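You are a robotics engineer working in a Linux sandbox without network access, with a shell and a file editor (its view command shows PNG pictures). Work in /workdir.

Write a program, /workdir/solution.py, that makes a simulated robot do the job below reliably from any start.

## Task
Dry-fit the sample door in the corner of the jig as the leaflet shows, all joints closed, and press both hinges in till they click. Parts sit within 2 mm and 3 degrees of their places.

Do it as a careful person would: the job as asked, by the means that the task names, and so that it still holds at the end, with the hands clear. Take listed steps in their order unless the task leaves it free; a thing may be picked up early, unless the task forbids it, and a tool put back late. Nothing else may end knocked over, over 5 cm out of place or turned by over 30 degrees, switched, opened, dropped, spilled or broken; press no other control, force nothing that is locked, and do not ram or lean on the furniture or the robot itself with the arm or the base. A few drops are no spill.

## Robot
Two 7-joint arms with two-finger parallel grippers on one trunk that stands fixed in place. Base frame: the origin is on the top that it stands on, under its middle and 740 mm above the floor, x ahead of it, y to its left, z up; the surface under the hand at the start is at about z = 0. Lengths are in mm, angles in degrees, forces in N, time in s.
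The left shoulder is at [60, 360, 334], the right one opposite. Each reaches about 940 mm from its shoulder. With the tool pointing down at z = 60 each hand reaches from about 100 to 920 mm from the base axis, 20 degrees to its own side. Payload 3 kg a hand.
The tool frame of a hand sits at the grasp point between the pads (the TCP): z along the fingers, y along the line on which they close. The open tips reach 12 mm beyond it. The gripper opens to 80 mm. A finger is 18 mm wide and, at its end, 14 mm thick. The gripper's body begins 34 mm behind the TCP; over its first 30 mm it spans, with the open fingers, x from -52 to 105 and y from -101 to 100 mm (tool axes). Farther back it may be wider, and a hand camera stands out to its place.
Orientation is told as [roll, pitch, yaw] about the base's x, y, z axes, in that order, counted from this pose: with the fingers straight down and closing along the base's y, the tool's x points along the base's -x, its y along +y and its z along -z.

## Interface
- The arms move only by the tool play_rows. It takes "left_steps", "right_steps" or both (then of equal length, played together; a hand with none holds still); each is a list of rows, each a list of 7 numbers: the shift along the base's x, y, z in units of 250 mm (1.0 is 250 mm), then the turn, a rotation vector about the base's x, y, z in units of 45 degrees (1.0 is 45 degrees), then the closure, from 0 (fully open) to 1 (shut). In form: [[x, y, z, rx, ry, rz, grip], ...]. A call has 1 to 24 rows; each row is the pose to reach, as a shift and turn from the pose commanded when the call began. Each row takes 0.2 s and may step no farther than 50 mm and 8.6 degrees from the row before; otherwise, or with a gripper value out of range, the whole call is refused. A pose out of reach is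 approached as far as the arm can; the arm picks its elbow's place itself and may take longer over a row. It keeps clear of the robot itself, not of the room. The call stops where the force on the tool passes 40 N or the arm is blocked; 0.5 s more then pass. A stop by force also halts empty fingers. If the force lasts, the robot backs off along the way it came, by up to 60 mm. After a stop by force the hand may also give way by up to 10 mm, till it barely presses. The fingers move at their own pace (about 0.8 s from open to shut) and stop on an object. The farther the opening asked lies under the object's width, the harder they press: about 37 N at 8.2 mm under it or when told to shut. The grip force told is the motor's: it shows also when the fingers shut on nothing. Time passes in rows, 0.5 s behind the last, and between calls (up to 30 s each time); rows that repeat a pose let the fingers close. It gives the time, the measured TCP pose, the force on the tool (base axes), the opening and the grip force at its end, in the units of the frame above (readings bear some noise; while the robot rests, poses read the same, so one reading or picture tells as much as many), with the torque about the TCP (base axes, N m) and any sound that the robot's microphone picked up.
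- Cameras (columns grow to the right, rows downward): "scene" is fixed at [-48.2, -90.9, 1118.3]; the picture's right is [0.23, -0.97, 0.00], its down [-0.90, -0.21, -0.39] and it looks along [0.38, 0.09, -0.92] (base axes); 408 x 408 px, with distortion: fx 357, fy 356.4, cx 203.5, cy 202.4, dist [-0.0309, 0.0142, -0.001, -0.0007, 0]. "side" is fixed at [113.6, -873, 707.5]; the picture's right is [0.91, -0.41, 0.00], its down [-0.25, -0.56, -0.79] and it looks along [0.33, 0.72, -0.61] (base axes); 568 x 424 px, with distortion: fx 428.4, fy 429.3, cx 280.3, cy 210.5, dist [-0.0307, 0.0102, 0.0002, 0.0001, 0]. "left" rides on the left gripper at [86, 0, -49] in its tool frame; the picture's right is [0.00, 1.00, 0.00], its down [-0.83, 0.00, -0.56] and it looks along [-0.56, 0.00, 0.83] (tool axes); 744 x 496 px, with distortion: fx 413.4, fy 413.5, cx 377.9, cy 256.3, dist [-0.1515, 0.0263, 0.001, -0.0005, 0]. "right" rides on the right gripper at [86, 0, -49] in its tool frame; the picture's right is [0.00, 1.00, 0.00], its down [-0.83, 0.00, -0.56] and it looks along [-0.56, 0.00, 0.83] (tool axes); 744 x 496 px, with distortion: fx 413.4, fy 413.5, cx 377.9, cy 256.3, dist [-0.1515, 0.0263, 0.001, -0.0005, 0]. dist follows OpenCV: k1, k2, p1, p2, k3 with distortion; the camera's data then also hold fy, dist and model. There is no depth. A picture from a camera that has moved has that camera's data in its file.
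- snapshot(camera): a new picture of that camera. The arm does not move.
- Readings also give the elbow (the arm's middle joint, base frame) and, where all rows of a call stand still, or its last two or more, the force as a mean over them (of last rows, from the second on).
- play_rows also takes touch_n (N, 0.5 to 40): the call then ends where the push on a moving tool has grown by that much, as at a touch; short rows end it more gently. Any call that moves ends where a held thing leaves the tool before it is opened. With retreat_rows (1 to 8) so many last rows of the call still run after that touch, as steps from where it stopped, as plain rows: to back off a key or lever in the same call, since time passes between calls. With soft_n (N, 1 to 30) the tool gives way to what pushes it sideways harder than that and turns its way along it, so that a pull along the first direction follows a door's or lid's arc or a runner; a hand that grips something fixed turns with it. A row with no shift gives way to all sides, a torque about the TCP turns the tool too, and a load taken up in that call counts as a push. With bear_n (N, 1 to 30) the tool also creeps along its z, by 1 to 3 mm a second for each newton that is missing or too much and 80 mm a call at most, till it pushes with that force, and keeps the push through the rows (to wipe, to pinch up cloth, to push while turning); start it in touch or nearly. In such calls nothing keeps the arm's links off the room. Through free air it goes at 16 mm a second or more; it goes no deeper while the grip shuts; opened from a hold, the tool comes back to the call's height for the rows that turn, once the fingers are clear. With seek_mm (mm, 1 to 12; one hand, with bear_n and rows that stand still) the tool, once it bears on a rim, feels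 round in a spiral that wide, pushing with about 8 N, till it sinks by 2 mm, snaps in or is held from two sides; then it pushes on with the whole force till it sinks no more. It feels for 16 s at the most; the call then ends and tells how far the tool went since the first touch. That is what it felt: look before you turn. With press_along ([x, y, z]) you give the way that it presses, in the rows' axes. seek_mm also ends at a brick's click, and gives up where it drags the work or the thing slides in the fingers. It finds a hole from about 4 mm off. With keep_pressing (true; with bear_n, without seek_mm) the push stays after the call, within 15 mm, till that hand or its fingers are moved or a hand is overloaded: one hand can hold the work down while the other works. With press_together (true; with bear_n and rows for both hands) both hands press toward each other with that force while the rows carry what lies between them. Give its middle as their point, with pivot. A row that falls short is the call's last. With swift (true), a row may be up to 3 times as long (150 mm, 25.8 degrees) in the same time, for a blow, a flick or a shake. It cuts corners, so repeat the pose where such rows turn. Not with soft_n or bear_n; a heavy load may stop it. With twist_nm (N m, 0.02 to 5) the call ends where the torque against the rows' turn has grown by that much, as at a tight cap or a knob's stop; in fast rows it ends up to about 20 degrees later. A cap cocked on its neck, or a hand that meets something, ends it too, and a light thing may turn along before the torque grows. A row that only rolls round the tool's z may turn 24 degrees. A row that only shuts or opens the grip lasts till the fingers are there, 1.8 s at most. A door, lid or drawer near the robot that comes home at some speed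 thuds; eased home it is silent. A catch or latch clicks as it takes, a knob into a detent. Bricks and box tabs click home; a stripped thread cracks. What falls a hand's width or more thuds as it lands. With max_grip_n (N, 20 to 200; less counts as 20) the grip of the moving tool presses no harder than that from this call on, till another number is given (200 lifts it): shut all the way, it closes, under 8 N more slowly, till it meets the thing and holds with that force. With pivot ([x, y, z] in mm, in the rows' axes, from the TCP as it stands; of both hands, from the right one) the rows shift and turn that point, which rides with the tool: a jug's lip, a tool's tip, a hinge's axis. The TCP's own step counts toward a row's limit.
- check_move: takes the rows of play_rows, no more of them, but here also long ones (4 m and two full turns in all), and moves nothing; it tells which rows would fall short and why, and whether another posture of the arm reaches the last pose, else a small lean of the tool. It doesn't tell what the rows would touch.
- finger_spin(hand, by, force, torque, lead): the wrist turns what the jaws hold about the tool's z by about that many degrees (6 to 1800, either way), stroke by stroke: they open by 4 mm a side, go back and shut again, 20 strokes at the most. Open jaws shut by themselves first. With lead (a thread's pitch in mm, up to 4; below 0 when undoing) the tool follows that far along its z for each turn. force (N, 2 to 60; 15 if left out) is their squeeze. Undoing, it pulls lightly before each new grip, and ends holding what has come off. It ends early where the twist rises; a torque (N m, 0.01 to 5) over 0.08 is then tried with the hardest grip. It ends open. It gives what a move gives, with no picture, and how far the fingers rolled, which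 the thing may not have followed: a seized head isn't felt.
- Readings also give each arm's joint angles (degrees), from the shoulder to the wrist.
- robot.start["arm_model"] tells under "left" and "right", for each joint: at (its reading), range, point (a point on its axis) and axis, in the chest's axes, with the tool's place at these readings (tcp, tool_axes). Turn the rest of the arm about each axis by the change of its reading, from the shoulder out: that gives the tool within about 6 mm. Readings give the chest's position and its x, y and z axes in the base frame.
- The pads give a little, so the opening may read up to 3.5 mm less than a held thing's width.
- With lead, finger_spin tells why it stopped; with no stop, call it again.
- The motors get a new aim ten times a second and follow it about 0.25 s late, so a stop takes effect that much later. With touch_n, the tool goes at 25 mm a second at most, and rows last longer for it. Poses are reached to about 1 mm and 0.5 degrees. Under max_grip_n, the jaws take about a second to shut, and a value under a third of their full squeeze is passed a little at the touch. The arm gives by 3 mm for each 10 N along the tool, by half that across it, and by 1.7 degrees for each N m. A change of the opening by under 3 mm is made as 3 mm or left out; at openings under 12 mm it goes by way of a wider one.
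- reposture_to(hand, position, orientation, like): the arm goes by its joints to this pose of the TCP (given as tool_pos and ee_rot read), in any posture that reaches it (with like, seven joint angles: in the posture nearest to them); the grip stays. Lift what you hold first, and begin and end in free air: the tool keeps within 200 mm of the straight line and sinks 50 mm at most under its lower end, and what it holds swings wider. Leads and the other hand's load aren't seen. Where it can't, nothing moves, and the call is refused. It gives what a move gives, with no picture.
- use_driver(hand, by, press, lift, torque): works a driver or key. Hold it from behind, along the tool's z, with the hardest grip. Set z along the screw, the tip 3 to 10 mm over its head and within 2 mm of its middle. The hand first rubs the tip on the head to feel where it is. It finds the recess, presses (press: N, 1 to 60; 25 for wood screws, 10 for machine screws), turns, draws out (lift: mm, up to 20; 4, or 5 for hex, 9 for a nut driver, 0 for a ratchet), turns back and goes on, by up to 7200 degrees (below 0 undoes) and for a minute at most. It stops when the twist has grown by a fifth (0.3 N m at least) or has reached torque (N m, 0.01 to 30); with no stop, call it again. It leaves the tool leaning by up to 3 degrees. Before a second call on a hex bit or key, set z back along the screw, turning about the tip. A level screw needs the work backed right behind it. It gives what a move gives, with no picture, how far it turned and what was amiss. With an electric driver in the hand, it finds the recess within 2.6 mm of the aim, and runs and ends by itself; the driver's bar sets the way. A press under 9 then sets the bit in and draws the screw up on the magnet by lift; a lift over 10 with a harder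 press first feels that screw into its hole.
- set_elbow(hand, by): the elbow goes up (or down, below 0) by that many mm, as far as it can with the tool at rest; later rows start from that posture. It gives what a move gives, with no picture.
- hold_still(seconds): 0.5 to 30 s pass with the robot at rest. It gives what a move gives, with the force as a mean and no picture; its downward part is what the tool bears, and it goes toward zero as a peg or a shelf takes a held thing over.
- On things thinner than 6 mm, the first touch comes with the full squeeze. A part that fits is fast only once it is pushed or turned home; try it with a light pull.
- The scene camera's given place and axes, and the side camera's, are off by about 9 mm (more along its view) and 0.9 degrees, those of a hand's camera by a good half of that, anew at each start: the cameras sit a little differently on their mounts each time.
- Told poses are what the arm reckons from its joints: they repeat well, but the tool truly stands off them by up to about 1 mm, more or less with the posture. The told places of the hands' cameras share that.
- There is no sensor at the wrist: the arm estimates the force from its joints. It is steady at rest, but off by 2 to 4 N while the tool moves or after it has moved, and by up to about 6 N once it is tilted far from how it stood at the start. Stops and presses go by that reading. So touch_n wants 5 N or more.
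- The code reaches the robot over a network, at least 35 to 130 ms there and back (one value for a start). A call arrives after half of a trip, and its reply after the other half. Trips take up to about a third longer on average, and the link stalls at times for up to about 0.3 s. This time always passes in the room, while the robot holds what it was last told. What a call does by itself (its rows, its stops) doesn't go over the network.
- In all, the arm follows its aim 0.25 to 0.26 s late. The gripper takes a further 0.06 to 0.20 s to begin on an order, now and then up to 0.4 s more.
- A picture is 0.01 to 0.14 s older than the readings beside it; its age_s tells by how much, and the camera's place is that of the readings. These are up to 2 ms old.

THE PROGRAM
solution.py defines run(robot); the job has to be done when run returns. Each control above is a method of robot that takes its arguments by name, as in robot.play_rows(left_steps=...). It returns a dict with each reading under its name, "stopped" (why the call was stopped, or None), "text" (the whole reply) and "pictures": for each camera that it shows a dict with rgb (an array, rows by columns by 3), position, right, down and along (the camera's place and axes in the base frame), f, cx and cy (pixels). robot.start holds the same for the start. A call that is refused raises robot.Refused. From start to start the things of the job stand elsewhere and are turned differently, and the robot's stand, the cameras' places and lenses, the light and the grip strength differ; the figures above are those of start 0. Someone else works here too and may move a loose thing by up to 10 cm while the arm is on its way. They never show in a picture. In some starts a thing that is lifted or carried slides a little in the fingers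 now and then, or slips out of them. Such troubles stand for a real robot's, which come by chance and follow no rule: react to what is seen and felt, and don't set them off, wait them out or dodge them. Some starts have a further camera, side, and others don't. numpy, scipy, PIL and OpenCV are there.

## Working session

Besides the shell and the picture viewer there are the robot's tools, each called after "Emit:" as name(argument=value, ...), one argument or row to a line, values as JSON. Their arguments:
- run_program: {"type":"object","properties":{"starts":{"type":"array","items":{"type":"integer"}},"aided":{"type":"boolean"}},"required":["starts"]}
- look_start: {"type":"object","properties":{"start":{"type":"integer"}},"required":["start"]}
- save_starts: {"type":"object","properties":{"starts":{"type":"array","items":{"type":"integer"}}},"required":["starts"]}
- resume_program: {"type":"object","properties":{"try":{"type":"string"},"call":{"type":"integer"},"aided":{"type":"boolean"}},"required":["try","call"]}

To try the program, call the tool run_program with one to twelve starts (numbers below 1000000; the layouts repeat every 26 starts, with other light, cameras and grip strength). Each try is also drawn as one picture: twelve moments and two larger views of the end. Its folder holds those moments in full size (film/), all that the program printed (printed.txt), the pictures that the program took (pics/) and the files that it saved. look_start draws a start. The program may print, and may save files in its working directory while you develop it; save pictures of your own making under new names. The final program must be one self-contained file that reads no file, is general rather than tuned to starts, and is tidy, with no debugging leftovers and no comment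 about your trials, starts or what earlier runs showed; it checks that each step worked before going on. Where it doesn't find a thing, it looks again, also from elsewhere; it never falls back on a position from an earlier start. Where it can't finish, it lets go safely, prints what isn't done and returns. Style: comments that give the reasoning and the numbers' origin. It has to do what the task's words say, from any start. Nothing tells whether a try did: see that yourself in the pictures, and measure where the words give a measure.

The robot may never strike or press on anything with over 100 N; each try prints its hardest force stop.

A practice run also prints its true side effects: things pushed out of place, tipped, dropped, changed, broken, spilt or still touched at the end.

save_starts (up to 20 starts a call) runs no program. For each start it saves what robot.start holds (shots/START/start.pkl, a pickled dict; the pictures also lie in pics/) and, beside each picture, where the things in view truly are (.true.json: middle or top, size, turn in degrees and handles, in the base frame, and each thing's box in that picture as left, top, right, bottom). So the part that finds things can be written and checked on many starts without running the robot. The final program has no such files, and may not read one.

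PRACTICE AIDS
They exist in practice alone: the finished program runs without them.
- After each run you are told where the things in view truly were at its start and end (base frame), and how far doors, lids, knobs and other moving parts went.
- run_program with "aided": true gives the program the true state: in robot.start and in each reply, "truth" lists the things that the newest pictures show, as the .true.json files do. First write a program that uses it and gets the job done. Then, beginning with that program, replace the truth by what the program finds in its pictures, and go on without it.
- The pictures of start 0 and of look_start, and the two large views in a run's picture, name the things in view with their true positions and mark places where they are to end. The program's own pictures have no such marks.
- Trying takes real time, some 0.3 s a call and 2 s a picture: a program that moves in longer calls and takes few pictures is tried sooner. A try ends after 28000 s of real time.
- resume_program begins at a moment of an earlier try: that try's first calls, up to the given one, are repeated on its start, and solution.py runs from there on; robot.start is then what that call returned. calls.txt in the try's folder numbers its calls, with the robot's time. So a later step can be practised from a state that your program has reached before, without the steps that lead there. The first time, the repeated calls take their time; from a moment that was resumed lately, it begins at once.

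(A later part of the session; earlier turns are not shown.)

```bash
cd /workdir && cat dev/p4_shop.py
```

```text
# ---------------------------------------------------------------------------------------------
# Looking around: the jig, the cameras' calibration and the whereabouts of the parts
# ---------------------------------------------------------------------------------------------

JIG_MIDDLE = vec(135, 160, JIG_TOP)
DOOR_CORNERS = corners((-10, -10, DOOR_TOP), (270, 320, DOOR_TOP))
JIG_CORNERS = corners((-22, -22, JIG_TOP), (284, 335, JIG_TOP))
AREA = vec(-280, -420), vec(440, 740)       # the clear table round the jig, in the jig's frame
SURVEY = [(260, -170), (30, -170), (-90, 500), (170, 500)]
NEEDED = {BORED_STILE: 1, PLAIN_STILE: 1, RAIL: 2, SLAT: 4, HINGE: 2}


class Thing:
    """A part, and its pose in the jig's frame when last seen or set down."""

    def __init__(self, kind, pose):
        self.kind, self.pose = kind, pose
        self.groove_known = kind in (SLAT, HINGE)

    def distance(self, points):
        return self.kind.body.distance(self.pose.inverse()(points))


def patch(middle, half_x, half_y):
    return middle + corners((-half_x, -half_y, 0), (half_x, half_y, 0))


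class Shop:
    """The two arms, what they have seen, and the looking that keeps this up to date."""

    def __init__(self, robot):
        self.robot, self.room = robot, Room()
        self.arms = [Arm(robot, name, self.room) for name in ("left", "right")]
        self.arms[0].other, self.arms[1].other = self.arms[::-1]
        self.busy = None                    # the arm at work; the other one is parked
        self.loose, self.fitted = [], []
        self.setbacks = 0                   # on the present part; each makes choices vary more
        self.whim = np.random.default_rng(0)

    def park(self, arm, floor=70.0):
        """High up at the arm's own side, above anything that stands on the table."""
        arm.travel([arm.frame.inverse() * Pose((330, 600 * arm.side, 400), tool_axes(40 * arm.side))], floor)
        arm.parked = arm.joints

    def use(self, arm):
        if self.busy not in (None, arm):
            self.park(self.busy)
        self.busy = arm

    def choose(self, options, arms=None):
        """Of options (penalty, groups of poses, anything), the one that an arm does most easily,
        as (arm, option). The poses of a group are reached from one another by rows."""
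        best, least = None, np.inf
        penalties = [option[0] + self.whim.uniform(0, 2 * self.setbacks) for option in options]
        for penalty, option in sorted(zip(penalties, options), key=lambda pair: pair[0]):
            for arm in arms or self.arms:
                cost = penalty + (0.7 if self.busy not in (None, arm) else 0.0)
                for poses in option[1]:
                    # A stretched arm gives way more, and reaches across the other one's place.
                    cost += max(0, np.linalg.norm((arm.frame(poses[0].p) - arm.shoulder)[:2]) - 520) / 70
                    cost += arm.cost(poses) if cost < least else np.inf
                if cost < least:
                    best, least = (arm, option), cost
        if best is None:
            raise OutOfReach("no arm reaches there")
        return best

    # -- taking pictures ----------------------------------------------------------------------

    def snap(self, arm):
        return View(self.robot.snapshot(camera=arm.name)["pictures"][arm.name], arm)

    def look(self, points, eyes, arms=None, floor=70.0):
        """A picture of `points` from one of the places `eyes`; the earlier ones are preferred."""
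        options = []
        for (rank, eye), yaw, pitch in itertools.product(enumerate(eyes), range(0, 360, 30), (0, 16, 32)):
            axes = tool_axes(yaw, pitch)
            x, y, z = ((points - eye) @ axes @ CAMERA_AXES).T
            # 1 is the picture's border, or the row where the fingers begin.
            off = max(np.abs(x / z).max() / 0.9, np.abs(y / z + 0.14).max() / 0.47)
            if z.min() > 0 and off < 1.5:
                penalty = 0.8 * min(rank, 1) + off ** 2 + 15 * max(0, off - 1)
                options.append((penalty, [[Pose(eye - axes @ CAMERA_AT, axes)]]))
        arm, (_, (poses,)) = self.choose(options, arms)
        self.use(arm)
        arm.travel(poses, floor)
        return self.snap(arm)

    def look_down(self, points, height, arms=None, floor=70.0):
        middle = points.mean(0)
        eyes = [vec(*middle[:2], 0) + vec(x, y, 1) * height
                for x, y in ((0, 0), (0.3, 0), (-0.3, 0), (0, 0.3), (0, -0.3))]
        return self.look(points, eyes, arms, floor)

    def covers(self, but=None):
        """Bodies that may hide edges: the jig's and those of the fitted parts."""
        return ([(Pose.flat(0, 0, 0, 0), body) for body in JIG_BODIES[2:4]]
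                + [(thing.pose, thing.kind.body) for thing in self.fitted if thing is not but])

    def anchor(self, view, thing=None):
        """Re-seat a picture on the jig that it shows: this takes the arm's own error of up to a
        millimetre out of what is measured in it."""
        covers = self.covers()[2:] + ([(thing.pose, thing.kind.body)] if thing else [])
        fit = Fit(JIG, Pose.flat(0, 0, 0, 0), [view], (2, 2, 0, 0, 0, 0.5), covers, (4, 3, 2, 2))
        if fit.share > 0.6:
            view.told = fit.pose.inverse() * view.told

    # -- getting ready ------------------------------------------------------------------------

    def jig_in(self, views, low, high, yaw):
        (score, pose), = Plan(views, low, high, 4.0).search(JIG, Pose.flat(0, 0, 0, 0), yaw + np.arange(-30, 31, 3), 1)
        return pose if score > 0.25 else None

    def find_jig(self):
        """The jig's rough pose in the base frame: from the fixed camera, or else by the hands."""
        views = [View(self.robot.snapshot(camera="scene")["pictures"]["scene"])]
        for y in (200, -200, 550, -550, None):
            jig = self.jig_in(views, (-50, -1000), (900, 1000), 180)
            if jig:
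                return jig
            if y:
                views.append(self.look_down(patch(vec(380, y, 0), 150, 250), 480, floor=340))
        raise Trouble("the jig is nowhere to be seen")

    def mark_room(self, frame, foot, half_width):
        """Tell the arms about the leaflet, and to keep above whatever is beyond the clear area."""
        face = (turn(0, LEAFLET_SLOPE) @ UP, (0, -3, 0))
        self.room.set_box("leaflet", frame * foot, (-half_width, -3, 0), (half_width, 200, 270), [face])
        self.room.set_box("behind", frame, (-900, -900, 0), (AREA[0][0], 1500, 330))
        self.room.set_box("beside", frame, (-900, AREA[1][1], 0), (200, 1500, 270))

    def calibrate(self, arm):
        """A hand camera sits up to 15 mm and a degree off its told place. Seen with the wrist
        turned different ways, the jig gives both that error and its own pose; two views side by
        side tell the jig's turn from the camera's."""
        views = [self.look_down(JIG_CORNERS, 340, [arm], floor=120)]
        jig = self.jig_in(views, (-130, -130), (400, 450), 0)
        if jig is None:
            raise Trouble(f"the {arm.name} camera does not see the jig")
        wide = (24, 14, 8, 4, 2, 2)
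        fit = Fit(JIG, jig, views, reaches=wide, mount=arm.mount)
        for yaw, aside in ((-120, 0), (-65, 0), (0, 140), (0, -140), (65, 0), (120, 0)):
            options = []
            for less, height in itertools.product((1, 0.8, 0.6), (190, 240)):
                axes = tool_axes(180 + yaw * less)
                eye = fit.pose(JIG_MIDDLE + (0, aside * less, 0)) - axes @ CAMERA_AXES[:, 2] * height / CAMERA_AXES[2, 2]
                options.append((10 * (1 - less) + height / 200, [[Pose(eye - axes @ CAMERA_AT, axes)]]))
            try:
                arm.travel(self.choose(options, [arm])[1][1][0], 110)
            except Trouble:
                continue
            views.append(self.snap(arm))
            fit = Fit(JIG, fit.pose, views, reaches=wide, mount=arm.mount)
        if len(views) < 6 or fit.share < 0.8:
            raise Trouble(f"the {arm.name} camera could not be calibrated")
        arm.shift_frame(fit.pose)

    def find_leaflet(self):
        points = corners((-50, -110, 0), (-170, 420, 240))[[0, 2, 5, 7]]
        view = self.look(points, [vec(x, 155, 380) for x in (130, 60, 200)])
        rest = Pose((0, 0, 0), turn(0, LEAFLET_SLOPE))
        (_, pose), = Plan([view], (-320, -220), (20, 530), 4.0).search(LEAFLET, rest, range(78, 103, 2), 1)
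        fit = Fit(LEAFLET, pose, [view], covers=self.covers())
        if fit.share > 0.5 and fit.slack < 1.5:
            self.mark_room(view.arm.frame, fit.pose * rest.inverse(), 213)

    def get_ready(self):
        for arm in self.arms:
            arm.move(arm.aim.shifted(UP * max(1, 400 - arm.aim.p[2])), 40)
            arm.parked = arm.joints
        for arm in self.arms:
            self.park(arm, 340)
        jig = self.find_jig()
        # Until the leaflet has been seen, a broad strip behind the back fence is kept clear.
        self.mark_room(jig, Pose.flat(-10, 160, 0, 90), 300)
        for arm in self.arms:
            arm.shift_frame(jig)
        for arm in list(self.arms):
            for attempt in range(3):
                try:
                    self.calibrate(arm)
                    break
                except Trouble:
                    arm.mount[:] = 0
            else:
                self.arms.remove(arm)       # the jig is out of this arm's reach
        if not self.arms:
            raise Trouble("neither hand camera could be calibrated")
        self.mark_room(self.arms[0].frame, Pose.flat(-40, 157, 0, 90), 270)
        self.find_leaflet()

    # -- finding parts ------------------------------------------------------------------------

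    def bore_side(self, pose, views):
        """+1 or -1 if a stile has bores on that side of its middle line, 0 if it is plain."""
        spots = {side: pose([(x + dx, 18 * side, 0) for x in (-90, 90) for dx in (-5, 0, 5)]) for side in (1, -1)}
        plain = pose([(x, 0, 0) for x in range(-140, 141, 10)])
        view = max(views, key=lambda view: view.sees(view.project(plain)).sum() - abs(view.camera.p[2]) / 1e3)
        for side, points in spots.items():
            points = points[view.sees(view.project(points))]
            if len(points) and np.median(view.warmth(points)) > np.median(view.warmth(plain)) + 0.25:
                return side
        return 0

    def may_rest(self, kind, pose, floor, things):
        """Whether what is under a part, the jig or one of `things`, may hold it at the height `floor`.
        One picture alone does not tell a near thing from a far one well."""
        points = pose([kind.middle + (x * kind.length, 0, z * kind.thick) for x in np.linspace(-0.4, 0.4, 9)
                       for z in ((0,) if kind is not HINGE or pose.R[2, 2] > 0.9 else (-0.35, 0.4))])
        tops = [(body, body.top) for body in JIG_BODIES]
        tops += [(thing, thing.pose.p[2]) for thing in things if thing.kind is not HINGE]
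        under = np.max([top * (body.distance(points * (1, 1, 0) + UP * (top - 1)) < 0) for body, top in tops], 0)
        return under.min() - 3 < floor < max(under.max(), kind.laid_out_on) + 3

    def sightings(self, kind, plan, floors, known):
        """Likely poses of a kind of part that lies on one of the heights `floors`, best first,
        leaving out the places of the things `known`."""
        yaws = range(0, 360, 6) if kind is HINGE else range(0, 180, 3)
        found = []
        for rest, floor in itertools.product(kind.rests, floors):
            for score, pose in plan.search(kind.shape, rest.shifted(UP * floor), yaws, 8):
                if score > 0.2 and self.may_rest(kind, pose, floor, known):
                    fit = Fit(kind.shape, pose, plan.views, covers=self.covers(), reaches=(6, 4, 2))
                    found.append((score * (fit.share + fit.worst), fit.pose))
        things = []
        for worth, pose in sorted(found, key=lambda item: -item[0]):
            middle = pose(kind.middle)
            if kind in (BORED_STILE, PLAIN_STILE) and (kind is BORED_STILE) != bool(self.bore_side(pose, plan.views)):
                continue
            if worth > 0.2 and all(other.distance(middle) > 3 for other in known + things):
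                things.append(Thing(kind, pose))
        return things

    def survey(self, height=380):
        """Look over the whole table, and list the loose parts afresh."""
        views = []
        for x, y in SURVEY:
            try:
                views.append(self.look_down(patch(vec(x, y, 0), 120, 220), height))
            except Trouble:
                continue
        self.loose = []
        plan = Plan(views, *AREA, 2.5)
        for kind, count in NEEDED.items():
            count -= sum(thing.kind is kind for thing in self.fitted)
            if count:
                self.loose += self.sightings(kind, plan, [kind.laid_out_on], self.loose + self.fitted)[:count]
        self.mark_hinges()

    def mark_hinges(self, but=None):
        """Hinges are the only parts tall enough to be in the way of a gripper's body."""
        for k in range(NEEDED[HINGE]):
            self.room.solids.pop(("hinge", k), None)
        for k, thing in enumerate(t for t in self.loose + self.fitted if t.kind is HINGE and t is not but):
            self.room.set_box(("hinge", k), self.arms[0].frame * thing.pose, HINGE.low, HINGE.high)

    def measure(self, thing, views, slack=1.6):
        """Fit a thing near its known pose; True, and the pose is kept, if it is really there.
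        It is taken to rest as before unless another height or tilt fits clearly better."""
        kind, covers = thing.kind, self.covers(thing)
        level = best = Fit(kind.shape, thing.pose, views, ON_TABLE, covers)
        pose = level.pose
        if level.share < 0.93:
            roll = 5 if kind is HINGE or len(views) > 1 else 0.5
            free = Fit(kind.shape, pose, views, (10, 10, 10, roll, 5, 5), covers, axes=pose.R)
            if free.share > level.share + 0.08:
                best = free
                if np.abs(free.pose(kind.corners) - pose(kind.corners))[:, 2].max() > 3.5:
                    pose = free.pose
        # Metal shows its edges less well; an upright hinge's flange all but hides its cup.
        share, worst = (0.78, 0.45) if kind is not HINGE else (0.58, 0.3 if pose.R[2, 2] < 0.9 else -1)
        if best.share > share and best.worst > worst and level.slack < slack:
            thing.pose = pose
            return True
        return False

    def look_at(self, thing, arms=None):
        points = thing.pose(thing.kind.corners)
        on_jig = JIG_BODIES[4].distance(vec(*points.mean(0)[:2], 5)) < 0
        height = 190 if thing.kind is HINGE else 260
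        view = self.look_down(points + (JIG_MIDDLE - points.mean(0)) * (0.3, 0.3, 0) * on_jig, height, arms)
        if on_jig:
            self.anchor(view, thing)
        return view

    def observe(self, thing):
        """Bring a thing's pose up to date, searching for it if it is not where it was."""
        if not self.measure(thing, [self.look_at(thing)]):
            self.search(thing)
        if not thing.groove_known:
            self.find_groove(thing)

    def search(self, thing):
        """Look for a thing that was moved or dropped: round its last place, then further out."""
        last, kind = thing.pose.p * (1, 1, 0), thing.kind
        others = [other for other in self.loose + self.fitted if other is not thing]
        for x, y in [last[:2], JIG_MIDDLE[:2], *SURVEY]:
            try:
                view = self.look_down(patch(vec(x, y, 0), 150, 220), 400)
            except Trouble:
                continue
            plan = Plan([view], np.maximum(AREA[0], (x - 300, y - 340)), np.minimum(AREA[1], (x + 300, y + 340)), 2.5)
            for found in self.sightings(kind, plan, (0, JIG_TOP, BATTEN_TOP, PANEL_TOP, DOOR_TOP), others)[:3]:
                try:
                    close = self.look_at(found)
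                except Trouble:
                    continue
                if self.measure(found, [close]) or self.measure(found, [view, close]):
                    thing.pose, thing.groove_known = found.pose, found.groove_known
                    return
        raise Trouble(f"a {kind.name} is nowhere to be seen")

    def find_groove(self, thing):
        """Turn a board's frame so that -y is its grooved side. Seen at a slant, that side has a
        band of bare wood between two painted ones; the other side is painted all over."""
        votes = []
        for side in sorted((-1, 1), key=lambda side: -side * thing.pose.R[0, 1]):
            face = side * thing.kind.width / 2
            bands = [thing.pose([(x, face, z) for x in range(-50, 51, 5)]) for z in (-3, -10.5, -16)]
            eyes = [thing.pose((x, face + side * 105, 125)) for x in (0, 50, -50, 100, -100)]
            try:
                view = self.look(np.vstack(bands), eyes)
            except Trouble:
                continue
            seen = Thing(thing.kind, thing.pose)
            pose = seen.pose if self.measure(seen, [view]) else thing.pose
            upper, middle, lower = (np.median(view.warmth((pose * thing.pose.inverse())(band))) for band in bands)
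            votes.append(side * (middle - (upper + lower) / 2 - 0.14))
            if abs(sum(votes)) > 0.09:
                break
        if not votes:
            raise Trouble(f"the sides of a {thing.kind.name} cannot be looked at")
        thing.pose = thing.pose * Pose.flat(0, 0, 0, 180 if sum(votes) > 0 else 0)
        thing.groove_known = True
```

```bash
cd /workdir && cat dev/p5_job.py
```

```text
# ---------------------------------------------------------------------------------------------
# The job
# ---------------------------------------------------------------------------------------------

HOVER = 75.0                # above a grip: the camera then sees a board's sides and one end
TOUCH = 9.0                 # N; safely over the 2 to 6 N by which the force reading drifts
HARDEST_PRESS = 32.0        # N; a push fit needs up to 25 N, and the robot stops itself at 40 N
ATTEMPTS = 14               # looks and actions allowed for one part
NEAR, NEAR_ENOUGH = 0.7, 1.4                # mm aimed for and mm accepted, of the 2 mm allowed
PANEL_MIDDLE = vec(128.5, 152.5, PANEL_TOP)


class Step:
    """One part of the leaflet's sequence. `place` is its pose in the finished door. It is laid
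    down at the offset `way[0]` from there and slid along the further offsets. An offset below zero
    lies beyond a stop: the arm gives 1.5 mm for 10 N, so the joint is closed with about 10 N."""

    def __init__(self, name, kind, x, y, yaw, way):
        self.name, self.kind, self.way = name, kind, np.array(way, float)
        self.place = Pose.flat(x, y, PANEL_TOP if kind is SLAT else DOOR_TOP, yaw)

    def at(self, offset):
        return self.place.shifted((*offset, 0))

    def error(self, pose):
        """Offset (x, y, z) of a pose from the place, and its turn in degrees."""
        return pose.p - self.place.p, wrap(pose.yaw - self.place.yaw, 180 if self.kind is SLAT else 360)

    def off(self, pose, limit):
        """Whether a pose is off by over `limit` along x and along y. A slat cannot be pulled back,
        and need not be: the bottoms of the grooves keep it within 2 mm of its place."""
        offset, yaw = self.error(pose)
        off = (offset[:2] > limit) | (offset[:2] < (-2 if self.kind is SLAT else -limit))
        off[0] |= abs(yaw) > limit or abs(offset[2]) > 1.5
        return off


# The door is 257 by 305 mm, with the 40 mm slats centred in it. The grooves are a good millimetre
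# deeper than the slats need, so the slats and the second rail are set by measure and not against a
# stop. Slats are laid a finger's thickness apart; the last one must still touch the battens.
STEPS = ([Step("bored stile", BORED_STILE, 28.5, 152.5, 90, [(4.5, 14), (1, 4), (-1.5, -1.5)]),
          Step("first rail", RAIL, 128.5, 28.5, 180, [(23, 12), (14, -0.3), (-1.5, -1.2)])]
         + [Step(f"slat {k + 1}", SLAT, 68.2 + 40 * k, 152.4, 90, [(gap, 20), (gap, 0)])
            for k, gap in enumerate((27, 23, 23, 19.5))]
         + [Step("second rail", RAIL, 128.5, 276.5, 0, [(23, 25), (13, 17), (0.4, 17), (0.4, 0), (-1.2, 0)]),
            Step("plain stile", PLAIN_STILE, 228.5, 152.5, -90, [(29, 12), (16, -0.3), (-2, -1.2)])])


def above(pose, height=HOVER):
    return pose.shifted(UP * height)


def pinch(x, depth, yaw, pitch):
    """A grip across a board, in the board's frame, with the tips `depth` under its top face."""
    lowest = TIP * math.cos(math.radians(pitch)) + FINGER_WIDTH / 2 * abs(math.sin(math.radians(pitch)))
    return Pose((x, 0, lowest - depth), tool_axes(yaw, pitch))


def floor_under(hinge):
    return min(hinge(np.c_[body.outline, np.full(len(body.outline), z)])[:, 2].min()
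               for body in HINGE_BODIES for z in (body.bottom, body.top))


def arm_way(hinge):
    """The heading in which a lying hinge's arm points."""
    return math.degrees(math.atan2(hinge.R[1, 2], hinge.R[0, 2]))


def lying_grip(hinge, along, heading, pitch, lowest):
    """A grip on a lying hinge's arm, `along` mm from the flange, in the hinge's frame. The heading
    counts from the way the arm points; the TCP stays `lowest` above the floor."""
    point = hinge((0, ARM_MIDDLE, along))
    point[2] = max(point[2], floor_under(hinge) + lowest)
    return hinge.inverse() * Pose(point, tool_axes(arm_way(hinge) + heading, pitch))


def tilted_grip(hinge):
    """The hand leans over the arm's tip by 47 degrees: its body then just clears the floor."""
    return lying_grip(hinge, ARM_TOP - 13, 0, 47, 18)


def wing_grip(hinge, side, heading, pitch):
    """A grip on a lying hinge from a dowel's end to the flange's face, clear of the cup. The
    hand's long side then lies along the hinge, which suits one that lies close by the leaflet."""
    point = hinge((28.5 * side, -3, -3.3))
    point[2] = floor_under(hinge) + 15 + abs(pitch) / 12
    return hinge.inverse() * Pose(point, tool_axes(arm_way(hinge) + heading, pitch))


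def upright_grip(heading, pitch):
    """From above. At the heading 90 the camera sees the flange and, past it, the bores."""
    return Pose((0, ARM_MIDDLE, ARM_TOP - 13), tool_axes(heading, pitch))


class Joiner(Shop):
    """Puts the door together. Each part is looked at, the action that its state calls for is
    done, and it is looked at again, until it lies in its place."""

    def __init__(self, robot):
        super().__init__(robot)
        self.held = None                    # the thing in the busy hand, and the grip on it
        self.to_do = [step.name for step in STEPS] + ["first hinge", "second hinge", "last check"]

    # -- gripping -----------------------------------------------------------------------------

    def finger_room(self, thing, tool, width):
        """How far each finger may open beyond `width` and still be as far off the neighbours."""
        others = [other for other in self.loose + self.fitted if other is not thing]
        for spare in (4, 3, 2.2, 1.6):
            points = tool([(x, side * (width / 2 + y), TIP) for side in (1, -1) for x in (-9, 0, 9)
                           for y in np.linspace(2, FINGER_THICK + 2 * spare, 4)])
            if all(body.distance(points).min() > 0 for body in others + JIG_BODIES):
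                return spare
        return 1.5

    def grip_option(self, thing, grip, width, penalty, goal, askew=0):
        """An option for `choose`: gripping a thing across `width` and bringing it to the pose
        `goal`. Jaws that come `askew` turn the thing to themselves as they shut."""
        tool = Pose(thing.pose(grip.p), turn(2, askew) @ thing.pose.R @ grip.R)
        span = width
        if thing.kind is HINGE:
            span = 16 + (width + 24 * abs(math.sin(math.radians(askew)))) / math.cos(math.radians(askew))
        spare = self.finger_room(thing, tool, span)
        return (penalty + (4 - spare) ** 2, [[above(pose), pose] for pose in (tool, goal * grip)],
                thing.pose.inverse() * tool, grip, width, span + 2 * spare)

    def close_on(self, arm, tool, width, opening):
        """Come down to a grip with the jaws at `opening`, shut them and check the width held."""
        arm.closure = 1 - opening / FULL_GAP
        arm.go(above(tool, 22), settle=1)
        if arm.move(tool, 10, touch_n=TOUCH):
            raise Trouble("the fingers met something on their way down")
        arm.set_gap(0)
        if not width - 6 < arm.gap < width + 2:
            raise Trouble("the grip missed")

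    def take(self, thing, options):
        """Grip a thing in the best of some ways, after a last look from just above it. Returns
        the arm, the grip and where the hand is to bring it."""
        arm, (_, (poses, (_, put)), approach, grip, width, opening) = self.choose(options)
        self.use(arm)
        arm.travel(poses)
        arm.set_gap(FULL_GAP)
        if not self.measure(thing, [self.snap(arm)], slack=np.inf):
            raise Trouble(f"the {thing.kind.name} is not where it was")
        self.close_on(arm, thing.pose * approach, width, opening)
        return arm, grip, put

    def carry(self, arm, thing, grip, put, height, floor=45.0):
        """Lift what the hand grips and bring it `height` above `put`."""
        arm.load, self.held = grip.inverse()(thing.kind.outline), (thing, grip)
        arm.go(above(arm.aim, 55), 12)
        arm.travel([above(put, height), put], floor)
        if arm.gap < 5:
            raise Trouble(f"the {thing.kind.name} has slipped out")

    def set_down(self, arm, put, press):
        """Lower what is held till it lies. It may have slid down in the fingers by some mm."""
        arm.go(above(put, 20), 12)
        if not arm.move(above(put, 6), 4, touch_n=TOUCH):
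            arm.move(above(put, -press), 1.5, touch_n=TOUCH)
        if arm.pose.p[2] > put.p[2] + 8:
            raise Trouble("something is in the way where a part is to be set down")

    def let_go(self, arm, spare):
        arm.load, self.held = NO_LOAD, None
        arm.set_gap(min(FULL_GAP, arm.gap + 1 + 2 * spare))
        arm.go(above(arm.aim, 12), 12)
        arm.go(above(arm.aim, HOVER - 12), 35)

    def recover(self):
        """After a setback: put down what is still held, right where it is, and rise clear."""
        self.setbacks += 1
        arm = self.busy
        if self.held:
            thing, grip = self.held
            if arm.gap > 5 and arm.force[2] < TOUCH:
                arm.move(above(arm.aim, -arm.pose(arm.load)[:, 2].min() - 3), 3, touch_n=TOUCH)
            thing.pose = arm.pose * grip.inverse()
            arm.load, self.held = NO_LOAD, None
        if arm.closure > 0.99 and arm.gap > 2:
            arm.set_gap(min(FULL_GAP, arm.gap + 6))
        arm.move(above(arm.aim, max(5, 130 - arm.aim.p[2])), 20)

    # -- boards -------------------------------------------------------------------------------

    def lay(self, thing, step):
        """Carry a board to the jig. The frame's parts are held by their top 8 mm, so that the
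        fingers clear fence and battens. A slat goes on into the rail's groove before it is let
        go, since the last one would tip off the battens' ends."""
        kind, options = thing.kind, []
        for x, yaw, pitch in itertools.product((0, -15, 15, -30, 30, -45, 45), (0, 180), (0, 12, -10, 24)):
            # Near a slat's middle the fingers go down between the battens, elsewhere they may not.
            depth = 8 if kind is not SLAT else 8.5 if abs(x) <= 15 else 5
            penalty = abs(pitch) / 5 + (x / 25) ** 2 + 3 * (depth < 8)
            for flip in (0, 180) if kind is SLAT else (0,):
                options.append(self.grip_option(thing, pinch(x, depth, yaw, pitch), kind.width, penalty,
                                                step.at(step.way[0]) * Pose.flat(0, 0, 0, flip)))
        arm, grip, put = self.take(thing, options)
        self.carry(arm, thing, grip, put, 40)
        self.set_down(arm, put, 0.5)
        if kind is SLAT:
            arm.move(arm.aim.shifted((*(step.way[1] - step.way[0]), 0)), 3, touch_n=TOUCH)
        laid = arm.pose * grip.inverse()
        thing.pose = Pose.flat(*laid.p[:2], step.place.p[2], laid.yaw)
        self.let_go(arm, 1.5 if kind is SLAT else 2.2)

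    def slide(self, thing, step, trim, afresh=False):
        """Slide a part of the frame home, held by its top 4.6 mm: the fingers pass over the slats.
        A joint that has jammed is first drawn open, and closed `afresh`."""
        offset = step.error(thing.pose)[0][:2]
        options = [self.grip_option(thing, pinch(x, 4.6, yaw, pitch), thing.kind.width,
                                    abs(pitch) / 3 + (x / 15) ** 2, step.place)
                   for x, yaw, pitch in itertools.product((0, -20, 20), (0, 180), (0, 12))]
        arm, (_, (poses, _), _, grip, width, opening) = self.choose(options)
        self.use(arm)
        arm.travel(poses)
        self.close_on(arm, thing.pose * grip, width, opening)
        for stop in step.way[-2:0:-1] if afresh else ():
            offset = np.maximum(offset, stop)
            arm.move(step.at(offset) * grip, 3, touch_n=20)
        for stop in step.way[1:-1]:
            if (offset > stop + 1).any():
                offset = np.minimum(offset, stop)
                arm.move(step.at(offset + trim) * grip, 4, touch_n=20)
        arm.move(step.at(step.way[-1] + trim) * grip, 3, settle=2, touch_n=20)
        thing.pose = step.at(np.maximum(0, (arm.pose * grip.inverse()).p - step.place.p)[:2])
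        self.let_go(arm, 2.2)

    def push(self, thing, step, axis, trim):
        """Push a slat or stile toward the back fence (axis 0) or the side fence (axis 1) with the
        fingers' edges. Along its side they are spread, which squares it."""
        offset, yaw = step.error(thing.pose)
        back = np.eye(3)[axis]
        half = (thing.kind.width, thing.kind.length)[axis] / 2 + FINGER_WIDTH / 2
        end = step.place.p + back * (half + trim[axis]) + (offset[0] * axis, 0, 0)
        end[2] = BATTEN_TOP - 1.5 + TIP
        run = back * (offset[axis] + 6 + 0.8 * abs(yaw))
        options = []
        for heading in (180 + 90 * axis, 90 * axis):
            tool = Pose(end, tool_axes(heading))
            options.append((float(heading < 180), [[above(tool.shifted(run)), tool.shifted(run), tool]]))
        arm, (_, ((over, start, tool),)) = self.choose(options)
        self.use(arm)
        arm.travel([over, start, tool])
        arm.closure = 1 - (50, 0)[axis] / FULL_GAP
        arm.go(above(start, 22), settle=2)
        if arm.move(start, 10, touch_n=TOUCH):
            raise Trouble("the fingers met something on their way down")
        arm.move(tool, 3, settle=1, touch_n=15)
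        offset[axis] = max(0, (arm.pose.p - end) @ back)
        thing.pose = step.at(offset[:2])
        arm.go(arm.aim.shifted(back * 4))
        arm.go(above(arm.aim), 35)

    def fit_board(self, thing, step):
        trim, aimed, nudges = np.zeros(2), np.zeros(2, bool), 0
        for _ in range(ATTEMPTS):
            try:
                self.observe(thing)
                offset, yaw = step.error(thing.pose)
                off = step.off(thing.pose, NEAR if nudges < 3 else NEAR_ENOUGH)
                if not off.any():
                    return
                # What is left after a slide or push is the arm's own error; the next one allows for it.
                trim -= np.where(aimed & (np.abs(offset[:2]) < 2.5), offset[:2], 0) * 0.7
                jammed = (aimed & (offset[:2] > 2.5)).any()
                aimed[:] = False
                if not ((offset[:2] > -3).all() and (offset[:2] < step.way[0] + 12).all()
                        and abs(offset[2]) < 2.5 and abs(yaw) < 8):
                    self.lay(thing, step)
                    continue
                if step.kind is SLAT:
                    axis = int(offset[1] > (3 if off[0] else NEAR))
                    self.push(thing, step, axis, trim)
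                    aimed[axis] = True
                else:
                    self.slide(thing, step, trim, jammed)
                    aimed[:] = True
                nudges += 1
            except Trouble:
                self.recover()
        raise Trouble(f"the {step.name} could not be fitted")

    def close_up(self):
        """Check the closed frame, and close again what later work has shifted. The slats are shut
        in by it. The bored stile is pushed, since its hinges leave no room for a grip."""
        frame = [(thing, step) for thing, step in zip(self.fitted, STEPS) if step.kind is not SLAT]
        for attempt in range(ATTEMPTS):
            try:
                view = self.look_down(DOOR_CORNERS, 300)
                self.anchor(view)
                if not all(self.measure(thing, [view], np.inf) for thing, _ in frame):
                    raise Trouble("the door's frame is not clearly seen")
                off = [step.off(thing.pose, 1.0 if attempt < 4 else NEAR_ENOUGH) for thing, step in frame]
                if not np.any(off):
                    return
                # The plain stile drives all the others before it to the back fence.
                k = next((k for k in range(3) if off[k][1]), 3)
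                if k == 0:
                    self.push(*frame[0], 1, vec(0, -1.2))
                else:
                    self.slide(*frame[k], np.zeros(2))
            except Trouble:
                self.recover()
        raise Trouble("the door's joints could not be closed")

    # -- hinges -------------------------------------------------------------------------------

    def staging_options(self, thing):
        hinge, options = thing.pose, []
        if hinge.R[2, 2] > 0.9:
            place = Pose(PANEL_MIDDLE + UP * CUP_DEPTH, turn(2, 90))
            return [self.grip_option(thing, upright_grip(heading, pitch), ARM_WIDTH, abs(pitch) / 10, place)
                    for heading, pitch in itertools.product(range(0, 360, 90), (0, 15, -15, 30))]
        for way in (90, -90):
            place = Pose(PANEL_MIDDLE + (0, -0.6 * way, hinge.p[2] - floor_under(hinge)),
                         turn(2, way - arm_way(hinge)) @ hinge.R)
            tilted = place * tilted_grip(place)
            later = min(arm.cost([above(tilted), tilted]) for arm in self.arms)
            for heading, askew, pitch in itertools.product((0, 180), (0, -15, 15, -30, 30, -42, 42), (0, 20, -10, 35, 47)):
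                grip = lying_grip(hinge, 44 + abs(askew) / 6, heading, pitch, 15 + abs(pitch) / 14)
                options.append(self.grip_option(thing, grip, ARM_WIDTH, later + abs(askew) / 6 + abs(pitch) / 10,
                                                place, askew))
            for side, heading, pitch in itertools.product((1, -1), (90, 270), (0, 20)):
                options.append(self.grip_option(thing, wing_grip(hinge, side, heading, pitch), 15,
                                                later + 4 + pitch / 5, place))
        return options

    def stage(self, thing):
        """Bring a hinge from wherever it is to the middle of the door's panel. There is room there
        for the next grip, which there may not be beside the leaflet."""
        arm, grip, put = self.take(thing, self.staging_options(thing))
        self.carry(arm, thing, grip, put, 45, 55)
        self.set_down(arm, put, 1.5)
        thing.pose = put * grip.inverse()
        self.let_go(arm, 12)

    def stand_up(self, thing):
        """Turn a staged hinge upright and stand it on a rail. The hand ends leaning the other
        way by 60 degrees, camera down, so the camera has to hang beyond the door's edge."""
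        side, options = np.sign(thing.pose.R[2, 1]), []
        for x, (y, yaw), askew in itertools.product((150, 110), ((280, 0), (25, 180)), (0, -25, 25)):
            stand = Pose.flat(x, y, DOOR_TOP + CUP_DEPTH, yaw + askew + 90 - 90 * side)
            options.append(self.grip_option(thing, tilted_grip(thing.pose), ARM_WIDTH, abs(askew) / 12, stand))
        arm, grip, put = self.take(thing, options)
        self.carry(arm, thing, grip, put, 35, 55)
        self.set_down(arm, put, 1)
        thing.pose = put * grip.inverse()
        self.let_go(arm, 14)

    def line_up(self, arm, grip, seat):
        """Where the hand has to be for the held hinge to sit in its bores, from one picture that
        shows both. The hinge may have slid or swivelled between the pads."""
        view = self.snap(arm)
        held = max((Fit(HINGE_SHAPE, arm.pose * Pose((x, 0, z), np.eye(3)) * grip.inverse(), [view],
                        (5, 1, 5, 0.5, 3, 0.5), reaches=(14, 8, 5, 3), axes=arm.pose.R)
                    for x, z in itertools.product((0, -3, 3), (0, 5, 10))), key=lambda fit: fit.share)
        bores = Fit(BORES, seat, [view], (3, 3, 0, 0, 0, 1), [(held.pose, body) for body in HINGE_BODIES])
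        if held.share < 0.58 or bores.share < 0.7:
            raise Trouble("the hinge and its bores are not clearly seen")
        return bores.pose * held.pose.inverse() * arm.pose

    def insert(self, arm, put):
        """Lower a hinge into its bores. They are 0.7 mm wider than it is, so where it meets their
        rim it is tried that far to each side; feeling round under load would drag the door."""
        for aside in ((0, 0), (0.7, 0), (-0.7, 0), (0, 0.7), (0, -0.7)):
            over = put.shifted((*aside, CUP_DEPTH + 2.5))
            arm.go(over, 6, settle=1)
            arm.go(over.shifted((over.p - arm.pose.p) * (1, 1, 0)), settle=1)
            arm.move(above(arm.aim, -CUP_DEPTH), 1.5, touch_n=TOUCH)
            if arm.pose.p[2] < put.p[2] + 6:
                return
        raise Trouble("the hinge does not enter its bores")

    def press_in(self, thing, seat):
        """Take an upright hinge from above, put it into its bores unless it is there already, and
        bear on it about 4 N harder at a time. True once it has clicked."""
        options = [self.grip_option(thing, upright_grip(90, pitch), ARM_WIDTH, abs(pitch) / 2, seat)
                   for pitch in (0, -10, 10, 20)]
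        arm, grip, put = self.take(thing, options)
        arm.clicked = False
        if np.linalg.norm(thing.pose.p - seat.p) > 6:
            self.carry(arm, thing, grip, put, 50, 55)
            arm.go(above(put, 28), 12)
            self.insert(arm, self.line_up(arm, grip, seat))
        thing.pose = seat
        for _ in range(20):
            if arm.clicked or arm.force[2] > HARDEST_PRESS or arm.move(above(arm.aim, -2), settle=1):
                break
        arm.move(arm.pose, 3, settle=1)     # unwinds the arm, which would else flick the door
        self.let_go(arm, 8)
        return arm.clicked

    def fit_hinge(self, thing, seat):
        self.mark_hinges(but=thing)
        for _ in range(ATTEMPTS):
            try:
                self.observe(thing)
                hinge = thing.pose
                try:
                    if hinge.R[2, 2] > 0.9:
                        if self.press_in(thing, seat):
                            return
                    elif abs(hinge.R[1, 2]) > 0.85 and np.abs(hinge((0, 0, 55)) - PANEL_MIDDLE)[:2].max() < 25:
                        self.stand_up(thing)
                    else:
                        self.stage(thing)
                except OutOfReach:
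                    self.setbacks += 1
                    self.stage(thing)
            except Trouble:
                self.recover()
        raise Trouble("a hinge could not be pressed in")

    # -- the whole ----------------------------------------------------------------------------

    def next_loose(self, kind):
        """The next part of a kind. Boards are taken from the far side, so that those close to a
        shoulder have room round them in their turn; hinges from the side away from the leaflet."""
        for height in (380, 300, 440, None):
            things = [thing for thing in self.loose if thing.kind is kind]
            if things:
                self.setbacks = 0
                return min(things, key=lambda thing: -thing.pose((0, 0, 30))[1] if kind is HINGE else thing.pose.p[0])
            if height:
                self.survey(height)
        raise Trouble(f"no {kind.name} is to be seen")

    def done(self, thing):
        self.loose.remove(thing)
        self.fitted.append(thing)
        self.mark_hinges()
        self.to_do.pop(0)

    def build(self):
        self.get_ready()
        for step in STEPS:
            thing = self.next_loose(step.kind)
            self.fit_board(thing, step)
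            self.done(thing)
        self.close_up()
        for seat in SEATS:
            thing = self.next_loose(HINGE)
            self.fit_hinge(thing, self.fitted[0].pose * seat)
            self.done(thing)
        self.close_up()
        self.to_do.clear()

    def stand_back(self):
        """Put down whatever is held, and take the hand away from the work."""
        if self.busy:
            self.recover()
            self.park(self.busy)


def run(robot):
    joiner = Joiner(robot)
    for part in (joiner.build, joiner.stand_back):
        try:
            part()
        except Trouble as trouble:
            print(f"Stopped: {trouble}.")
    print("Not done: " + ", ".join(joiner.to_do) if joiner.to_do else "The door is closed and both hinges have clicked in.")
```

```bash
cd /workdir && cat dev/dbg.py dev/build.sh dev/mkres.py dev/ed.py dev/truth.py dev/dry.py dev/drylib.py dev/off2.py; ls shots/3 shots/3/pics
```

```text
import pickle, time
np.set_printoptions(suppress=True,precision=1,linewidth=170)
CNT=[0]
def T(a): return 't%.0f'%a.reply['time']
def P(p): return '%s y%.1f t%.1f'%(p.p.round(1),p.yaw,math.degrees(math.acos(min(1,p.R[2,2]))))
def show(a,tag=''):
    o=a.reply;n=a.name
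    print(' ',tag,n[0],T(a),'aim',a.aim.p.round(1),'d',(a.pose.p-a.aim.p).round(1),'F',a.force.round(1),'gap',a.gap,'J',a.joints.round().astype(int).tolist(),(o['stopped'] or '')[:75],'')
def wrapm(cls,name,after):
    old=getattr(cls,name)
    def new(self,*a,**k):
        r=old(self,*a,**k);after(self,r,*a,**k);return r
    setattr(cls,name,new)
def _snap(self,arm):
    pic=self.robot.snapshot(camera=arm.name)['pictures'][arm.name];v=View(pic,arm);CNT[0]+=1;v.n=CNT[0]
    pickle.dump(dict(pic=pic,name=arm.name,frame=(arm.frame.p,arm.frame.R),mount=arm.mount.copy(),pose=(arm.pose.p,arm.pose.R),gap=arm.gap,
      things=[(t.kind.name,t.pose.p,t.pose.R,t in self.fitted) for t in self.loose+self.fitted]),open('v%03d.pkl'%v.n,'wb'))
    return v
Shop.snap=_snap
def _fit(self,r,shape,pose,views,*a,**k):
    import sys
    who=sys._getframe(2).f_code.co_name
    if who=='<genexpr>' and self.share<.58 or who in('sightings',) or who=='anchor' and self.shown.sum()==0 or who=='calibrate' and len(views)<7 or who in('anchor','measure') and self.share>.95 and self.worst>.8 and self.slack<1.5: return
    print('  fit',who,[getattr(v,'n',0) for v in views],P(self.pose),'moved',(self.pose.p-pose.p).round(1),'s%.2f w%.2f k%.2f'%(self.share,self.worst,self.slack),views[0].mount.round(2).tolist() if k.get('mount') is not None else '')
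wrapm(Fit,'__init__',_fit)
_T=Trouble.__init__
def _tr(self,*a):
    _T(self,*a);print('  TROUBLE',*a)
Trouble.__init__=_tr
def _mv(self,r,goal,*a,**k):
    if r or np.abs(self.force).max()>12: show(self,'move')
    if r and 'as much as was asked' not in r: print('   TEXT',r,'|',' / '.join(l for l in self.reply['text'].split('\n') if not l.startswith(('left_','right_','chest','time'))))
wrapm(Arm,'move',_mv)
wrapm(Arm,'set_gap',lambda self,r,gap,**k:show(self,'gap%g'%gap) if gap==0 and self.gap>1 else None)
wrapm(Shop,'survey',lambda self,r,*a:[print(' found',t.kind.name,P(t.pose)) for t in self.loose])
wrapm(Shop,'find_groove',lambda self,r,t:print(' groove',t.kind.name,P(t.pose)))
def _obs(self,r,t):
    k=len(self.fitted)
    if t.kind is HINGE: print(T(self.busy),'hinge',P(t.pose))
    else:
        o,y=STEPS[k].error(t.pose);print(T(self.busy),STEPS[k].name,'offset',o.round(2).tolist(),'yaw %.2f'%y,P(t.pose)[-5:])
wrapm(Shop,'observe',_obs)
wrapm(Joiner,'close_up',lambda self,r:print(T(self.busy),'CLOSED',[(s.error(t.pose)[0][:2].round(1).tolist(),round(s.error(t.pose)[1],1)) for t,s in zip(self.fitted,STEPS) if s.kind is not SLAT]))
wrapm(Joiner,'insert',lambda self,r,arm,put:show(arm,'inserted %s'%(arm.pose.p-put.p).round(1)))
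wrapm(Joiner,'line_up',lambda self,r,arm,grip,seat:print('  lineup',(r.p-seat(grip.p)).round(1),P(r)))
wrapm(Arm,'read',lambda self,r,reply:reply.get('heard') and print('  HEARD',reply['heard'],T(self),self.force.round(1)))
for _n in ('lay','slide','push','stage','stand_up','press_in','search'):
    def _w(old,n):
        def new(self,*a,**k):
            print(' >',n,*[x for x in a[2:] if not isinstance(x,Pose)]);return old(self,*a,**k)
        return new
    setattr(Joiner,_n,_w(getattr(Joiner,_n),_n))
#!/bin/bash
# usage: build.sh [extra files...]
cd /workdir/dev; cat p[0-9]_*.py "$@" > ../solution.py; python3 -m py_compile ../solution.py && wc -l ../solution.py
import sys,pickle,glob,numpy as np
run,n=int(sys.argv[1]),int(sys.argv[2])
d0=glob.glob(f'/workdir/runs/{run:03d}_*')[0]
arms={}
for f in sorted(glob.glob(d0+'/v*.pkl')):
    if int(f[-7:-4])>n: break
    d=pickle.load(open(f,'rb'));arms[d['name']]=(d['frame'][0].tolist(),d['frame'][1].tolist(),d['mount'].tolist())
am=pickle.load(open(glob.glob('/workdir/shots/0/start.pkl')[0],'rb'))['arm_model']
am={k:{'range':np.array(am[k]['range']).tolist()} for k in ('left','right')}
print('STATE=',dict(arms=arms,busy=d['name'],am=am,things=[(k,p.tolist(),R.tolist(),f) for k,p,R,f in d['things']]))
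print('''
def restore(robot):
    robot.start=dict(robot.start);robot.start.setdefault('arm_model',STATE['am'])
    if 'left_ee_rot' not in robot.start: robot.start.update(robot.hold_still(seconds=0.5))
    j=Joiner(robot);K={k.name:k for k in NEEDED}
    for a in list(j.arms):
        if a.name in STATE['arms']:
            p,R,m=STATE['arms'][a.name];a.shift_frame(Pose(p,R));a.mount[:]=m
            if a.name==STATE['busy']: j.busy=a
            if a.reply[a.name+'_gripper_force']>10: a.closure=1.0
    for k,p,R,f in STATE['things']:
        t=Thing(K[k],Pose(p,R));t.groove_known|=f;(j.fitted if f else j.loose).append(t)
    j.mark_room(j.arms[0].frame,Pose.flat(-44,157,0,90),240);j.mark_hinges()
    return j
''')
path=None
def edit(p):
    global s,path
    if path: open(path,'w').write(s)
    path=p and '/workdir/dev/'+p
    if p: s=open(path).read()
def rep(a,b):
    global s
    assert s.count(a)==1,(a,s.count(a));s=s.replace(a,b)
def between(a,b,new):
    global s
    i=s.index(a);j=s.index(b,i) if b else len(s);s=s[:i]+new+s[j:]
import json,glob,numpy as np
def things(s):
    out=[]
    for f in sorted(glob.glob(f'/workdir/shots/{s}/pics/*.true.json')):
        for t in json.load(open(f))['things']:
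            if not any(u['name']==t['name'] and np.allclose(u['centre'],t['centre'],atol=2) for u in out): out.append(t)
    return out
exec(open('/workdir/dev/drylib.py').read())
ATTEMPTS=7
r=R();j=Joiner(r);r.arms={a.name:a for a in j.arms};t=time.time()
try: j.build();j.stand_back();e='OK'
except Trouble as x: e='FAIL %s'%x
print(S,jig.p[:2],e,'t%.0f cpu%.0f'%(r.t,time.time()-t),' '.join(log))
exec(open('/workdir/dev/off2.py').read());exec(open('/workdir/dev/truth.py').read())
S=int(sys.argv[1]);V=len(sys.argv)>2
st=pickle.load(open(f'/workdir/shots/{S}/start.pkl','rb'))
T0=things(S);leaf=[t for t in T0 if t['name']=='leaflet'][0]
(sc,jig),=Plan([View(st['pictures']['scene'])],(-50,-1000),(900,1000),4.).search(JIG,Pose.flat(0,0,0,0),180+np.arange(-30,31,3),1)
if sc<.25: jig=Pose.flat(leaf['centre'][0]-142,leaf['centre'][1]+159,0,180)
jig=Pose.flat(round(jig.p[0]/50)*50,round((leaf['centre'][1]+157-10)/50)*50+10,0,180)
class R:
    class Refused(Exception): pass
    def __init__(s): s.start=st;s.o={k:v for k,v in st.items() if k!='pictures'};s.o.update(stopped=None,text='');s.t=0;s.width=0
    def put(s,a,pose,q):
        r,p,y=Rotation.from_matrix(pose.R@TOOL_DOWN).as_euler('xyz',degrees=True)
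        s.o=dict(s.o);s.o.update({a.name+'_tool_pos':pose.p,a.name+'_ee_rot':[r,p,y],a.name+'_joint angles':q,'text':''});return s.o
    def reposture_to(s,hand,position,orientation,like):
        a=s.arms[hand];s.t+=1.7;return s.put(a,a.tool_at(np.array(like)),like)
    def play_rows(s,**k):
        n=[x for x in k if x.endswith('_steps')][0];a=s.arms[n[:-6]];rows=k[n];s.t+=.7+.2*len(rows)
        r=np.array(rows[-1]);base=a.frame*a.aim;goal=Pose(base.p+r[:3]*250,Rotation.from_rotvec(r[3:6]*45,degrees=True).as_matrix()@base.R)
        q=a.postures(a.frame.inverse()*goal);q=q[((q>a.low)&(q<a.high)).all(1)]
        if not len(q): print('   !! no posture for row',a.name,goal.p,sys._getframe(3).f_code.co_name);q=a.joints[None]
        q=q[np.abs(q-a.joints).max(1).argmin()]
        if np.abs(q-a.joints).max()>60: print('   !! jump',a.name,goal.p,sys._getframe(3).f_code.co_name)
        o=s.put(a,goal,q);o[a.name+'_finger_gap']=max(80*(1-r[6]),s.width)
        if sys._getframe(3).f_code.co_name=='press_in': a.clicked=True
        return o
class FF:
    share=worst=1;slack=.3
    def __init__(s,shape,pose,*a,**k): s.pose=pose
class VV:
    def __init__(s,a): s.arm=a;s.told=a.pose
    def warmth(s,p): return np.zeros(len(p))
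Fit=FF;Shop.snap=lambda self,a:VV(a);Shop.find_jig=lambda self:jig;Shop.jig_in=lambda *a:Pose.flat(0,0,0,0)
def fl(self):
    self.look(corners((-50,-110,0),(-170,420,240))[[0,2,5,7]],[vec(x,155,380) for x in (130,60,200)])
    c=Pose.flat(*leaf['centre'][:2],0,leaf['yaw']);self.mark_room(jig,jig.inverse()*c*Pose.flat(0,-96.5,0,0),213)
Shop.find_leaflet=fl
def sv(self,height=380):
    n=0
    for x,y in SURVEY:
        try: self.look_down(patch(vec(x,y,0),120,220),height);n+=1
        except Trouble: print('   !! no survey view',x,y)
    K={'bored stile':BORED_STILE,'plain stile':PLAIN_STILE,'door rail':RAIL,'beaded slat':SLAT,'cup hinge':HINGE};self.loose=[]
    for t in T0:
        k=K.get(t['name'])
        if k is HINGE:
            rest=HINGE.rests[0 if t['tilt']>100 else 1 if t['tilt']<20 else 2];p=Pose.flat(0,0,0,t['yaw'])*rest;p=p.shifted((t['centre']-p((0,.8,30)))*(1,1,0))
        elif k: p=Pose.flat(*t['centre'][:2],t['foot_top_z'][1],t['yaw'])
        if k: self.loose.append(Thing(k,jig.inverse()*p))
    self.mark_hinges()
Shop.survey=sv
fg=Shop.find_groove
def fg2(self,t):
    p=t.pose;fg(self,t);t.pose=p
Shop.find_groove=fg2
co=Joiner.close_on
def co2(self,arm,tool,width,opening): self.robot.width=width-.5;co(self,arm,tool,width,opening)
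Joiner.close_on=co2
lg=Joiner.let_go
def lg2(self,*a): lg(self,*a);self.robot.width=0
Joiner.let_go=lg2
ch=Shop.choose;log=[]
def ch2(self,options,arms=None):
    who=sys._getframe(1).f_code.co_name
    if who=='take': who=sys._getframe(2).f_code.co_name
    try: arm,o=ch(self,options,arms)
    except Trouble: log.append(who+':NONE');raise
    c=o[0]+sum(arm.cost(p) for p in o[1])
    if who not in('look','calibrate') or c>9: log.append('%s:%s%.0f'%(who[:3],arm.name[0],c))
    return arm,o
Shop.choose=ch2
_T=Trouble.__init__
def _tr(self,*a):
    _T(self,*a)
    if 'no arm' not in a[0]: log.append('<%s>'%a[0])
Trouble.__init__=_tr
exec(open('/workdir/dev/off.py').read())
KINDS={k.name:k for k in (BORED_STILE,PLAIN_STILE,RAIL,SLAT,HINGE)}
class A: pass
def lv(run,n):
    d=pickle.load(open(glob.glob(f'/workdir/runs/{run:03d}_*')[0]+'/v%03d.pkl'%n,'rb'));a=A();a.frame=Pose(*d['frame']);a.mount=d['mount'];a.pose=Pose(*d['pose']);a.gap=d['gap'];a.name=d['name']
    v=View(d['pic'],a);v.things=[(KINDS[k],Pose(p,R),f) for k,p,R,f in d['things']];v.n=n;v.raw=d['pic']['rgb'];return v
def lab(im,t): return cv2.putText(im,str(t),(5,22),0,.7,(0,0,255),2)
def sheet(run,ns,cols=3,f=.7,over=True):
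    vs=[lv(run,n) for n in ns];tile([lab(draw(v,[(k.shape,p) for k,p,_ in v.things] if over else [],f),v.n) for v in vs],cols)
if __name__=='__main__' and len(sys.argv)>2:
    ns=[int(x) for x in sys.argv[2].split(',')];sheet(int(sys.argv[1]),ns,1 if len(ns)==1 else 2 if len(ns)<=4 else 3,float(sys.argv[3]) if len(sys.argv)>3 else (1 if len(ns)<=4 else .7),len(sys.argv)<5)
shots/3:
pics
start.pkl

shots/3/pics:
000_left.json
000_left.png
000_left.true.json
000_right.json
000_right.png
000_right.true.json
000_scene.json
000_scene.png
000_scene.true.json
000_side.json
000_side.png
000_side.true.json
```

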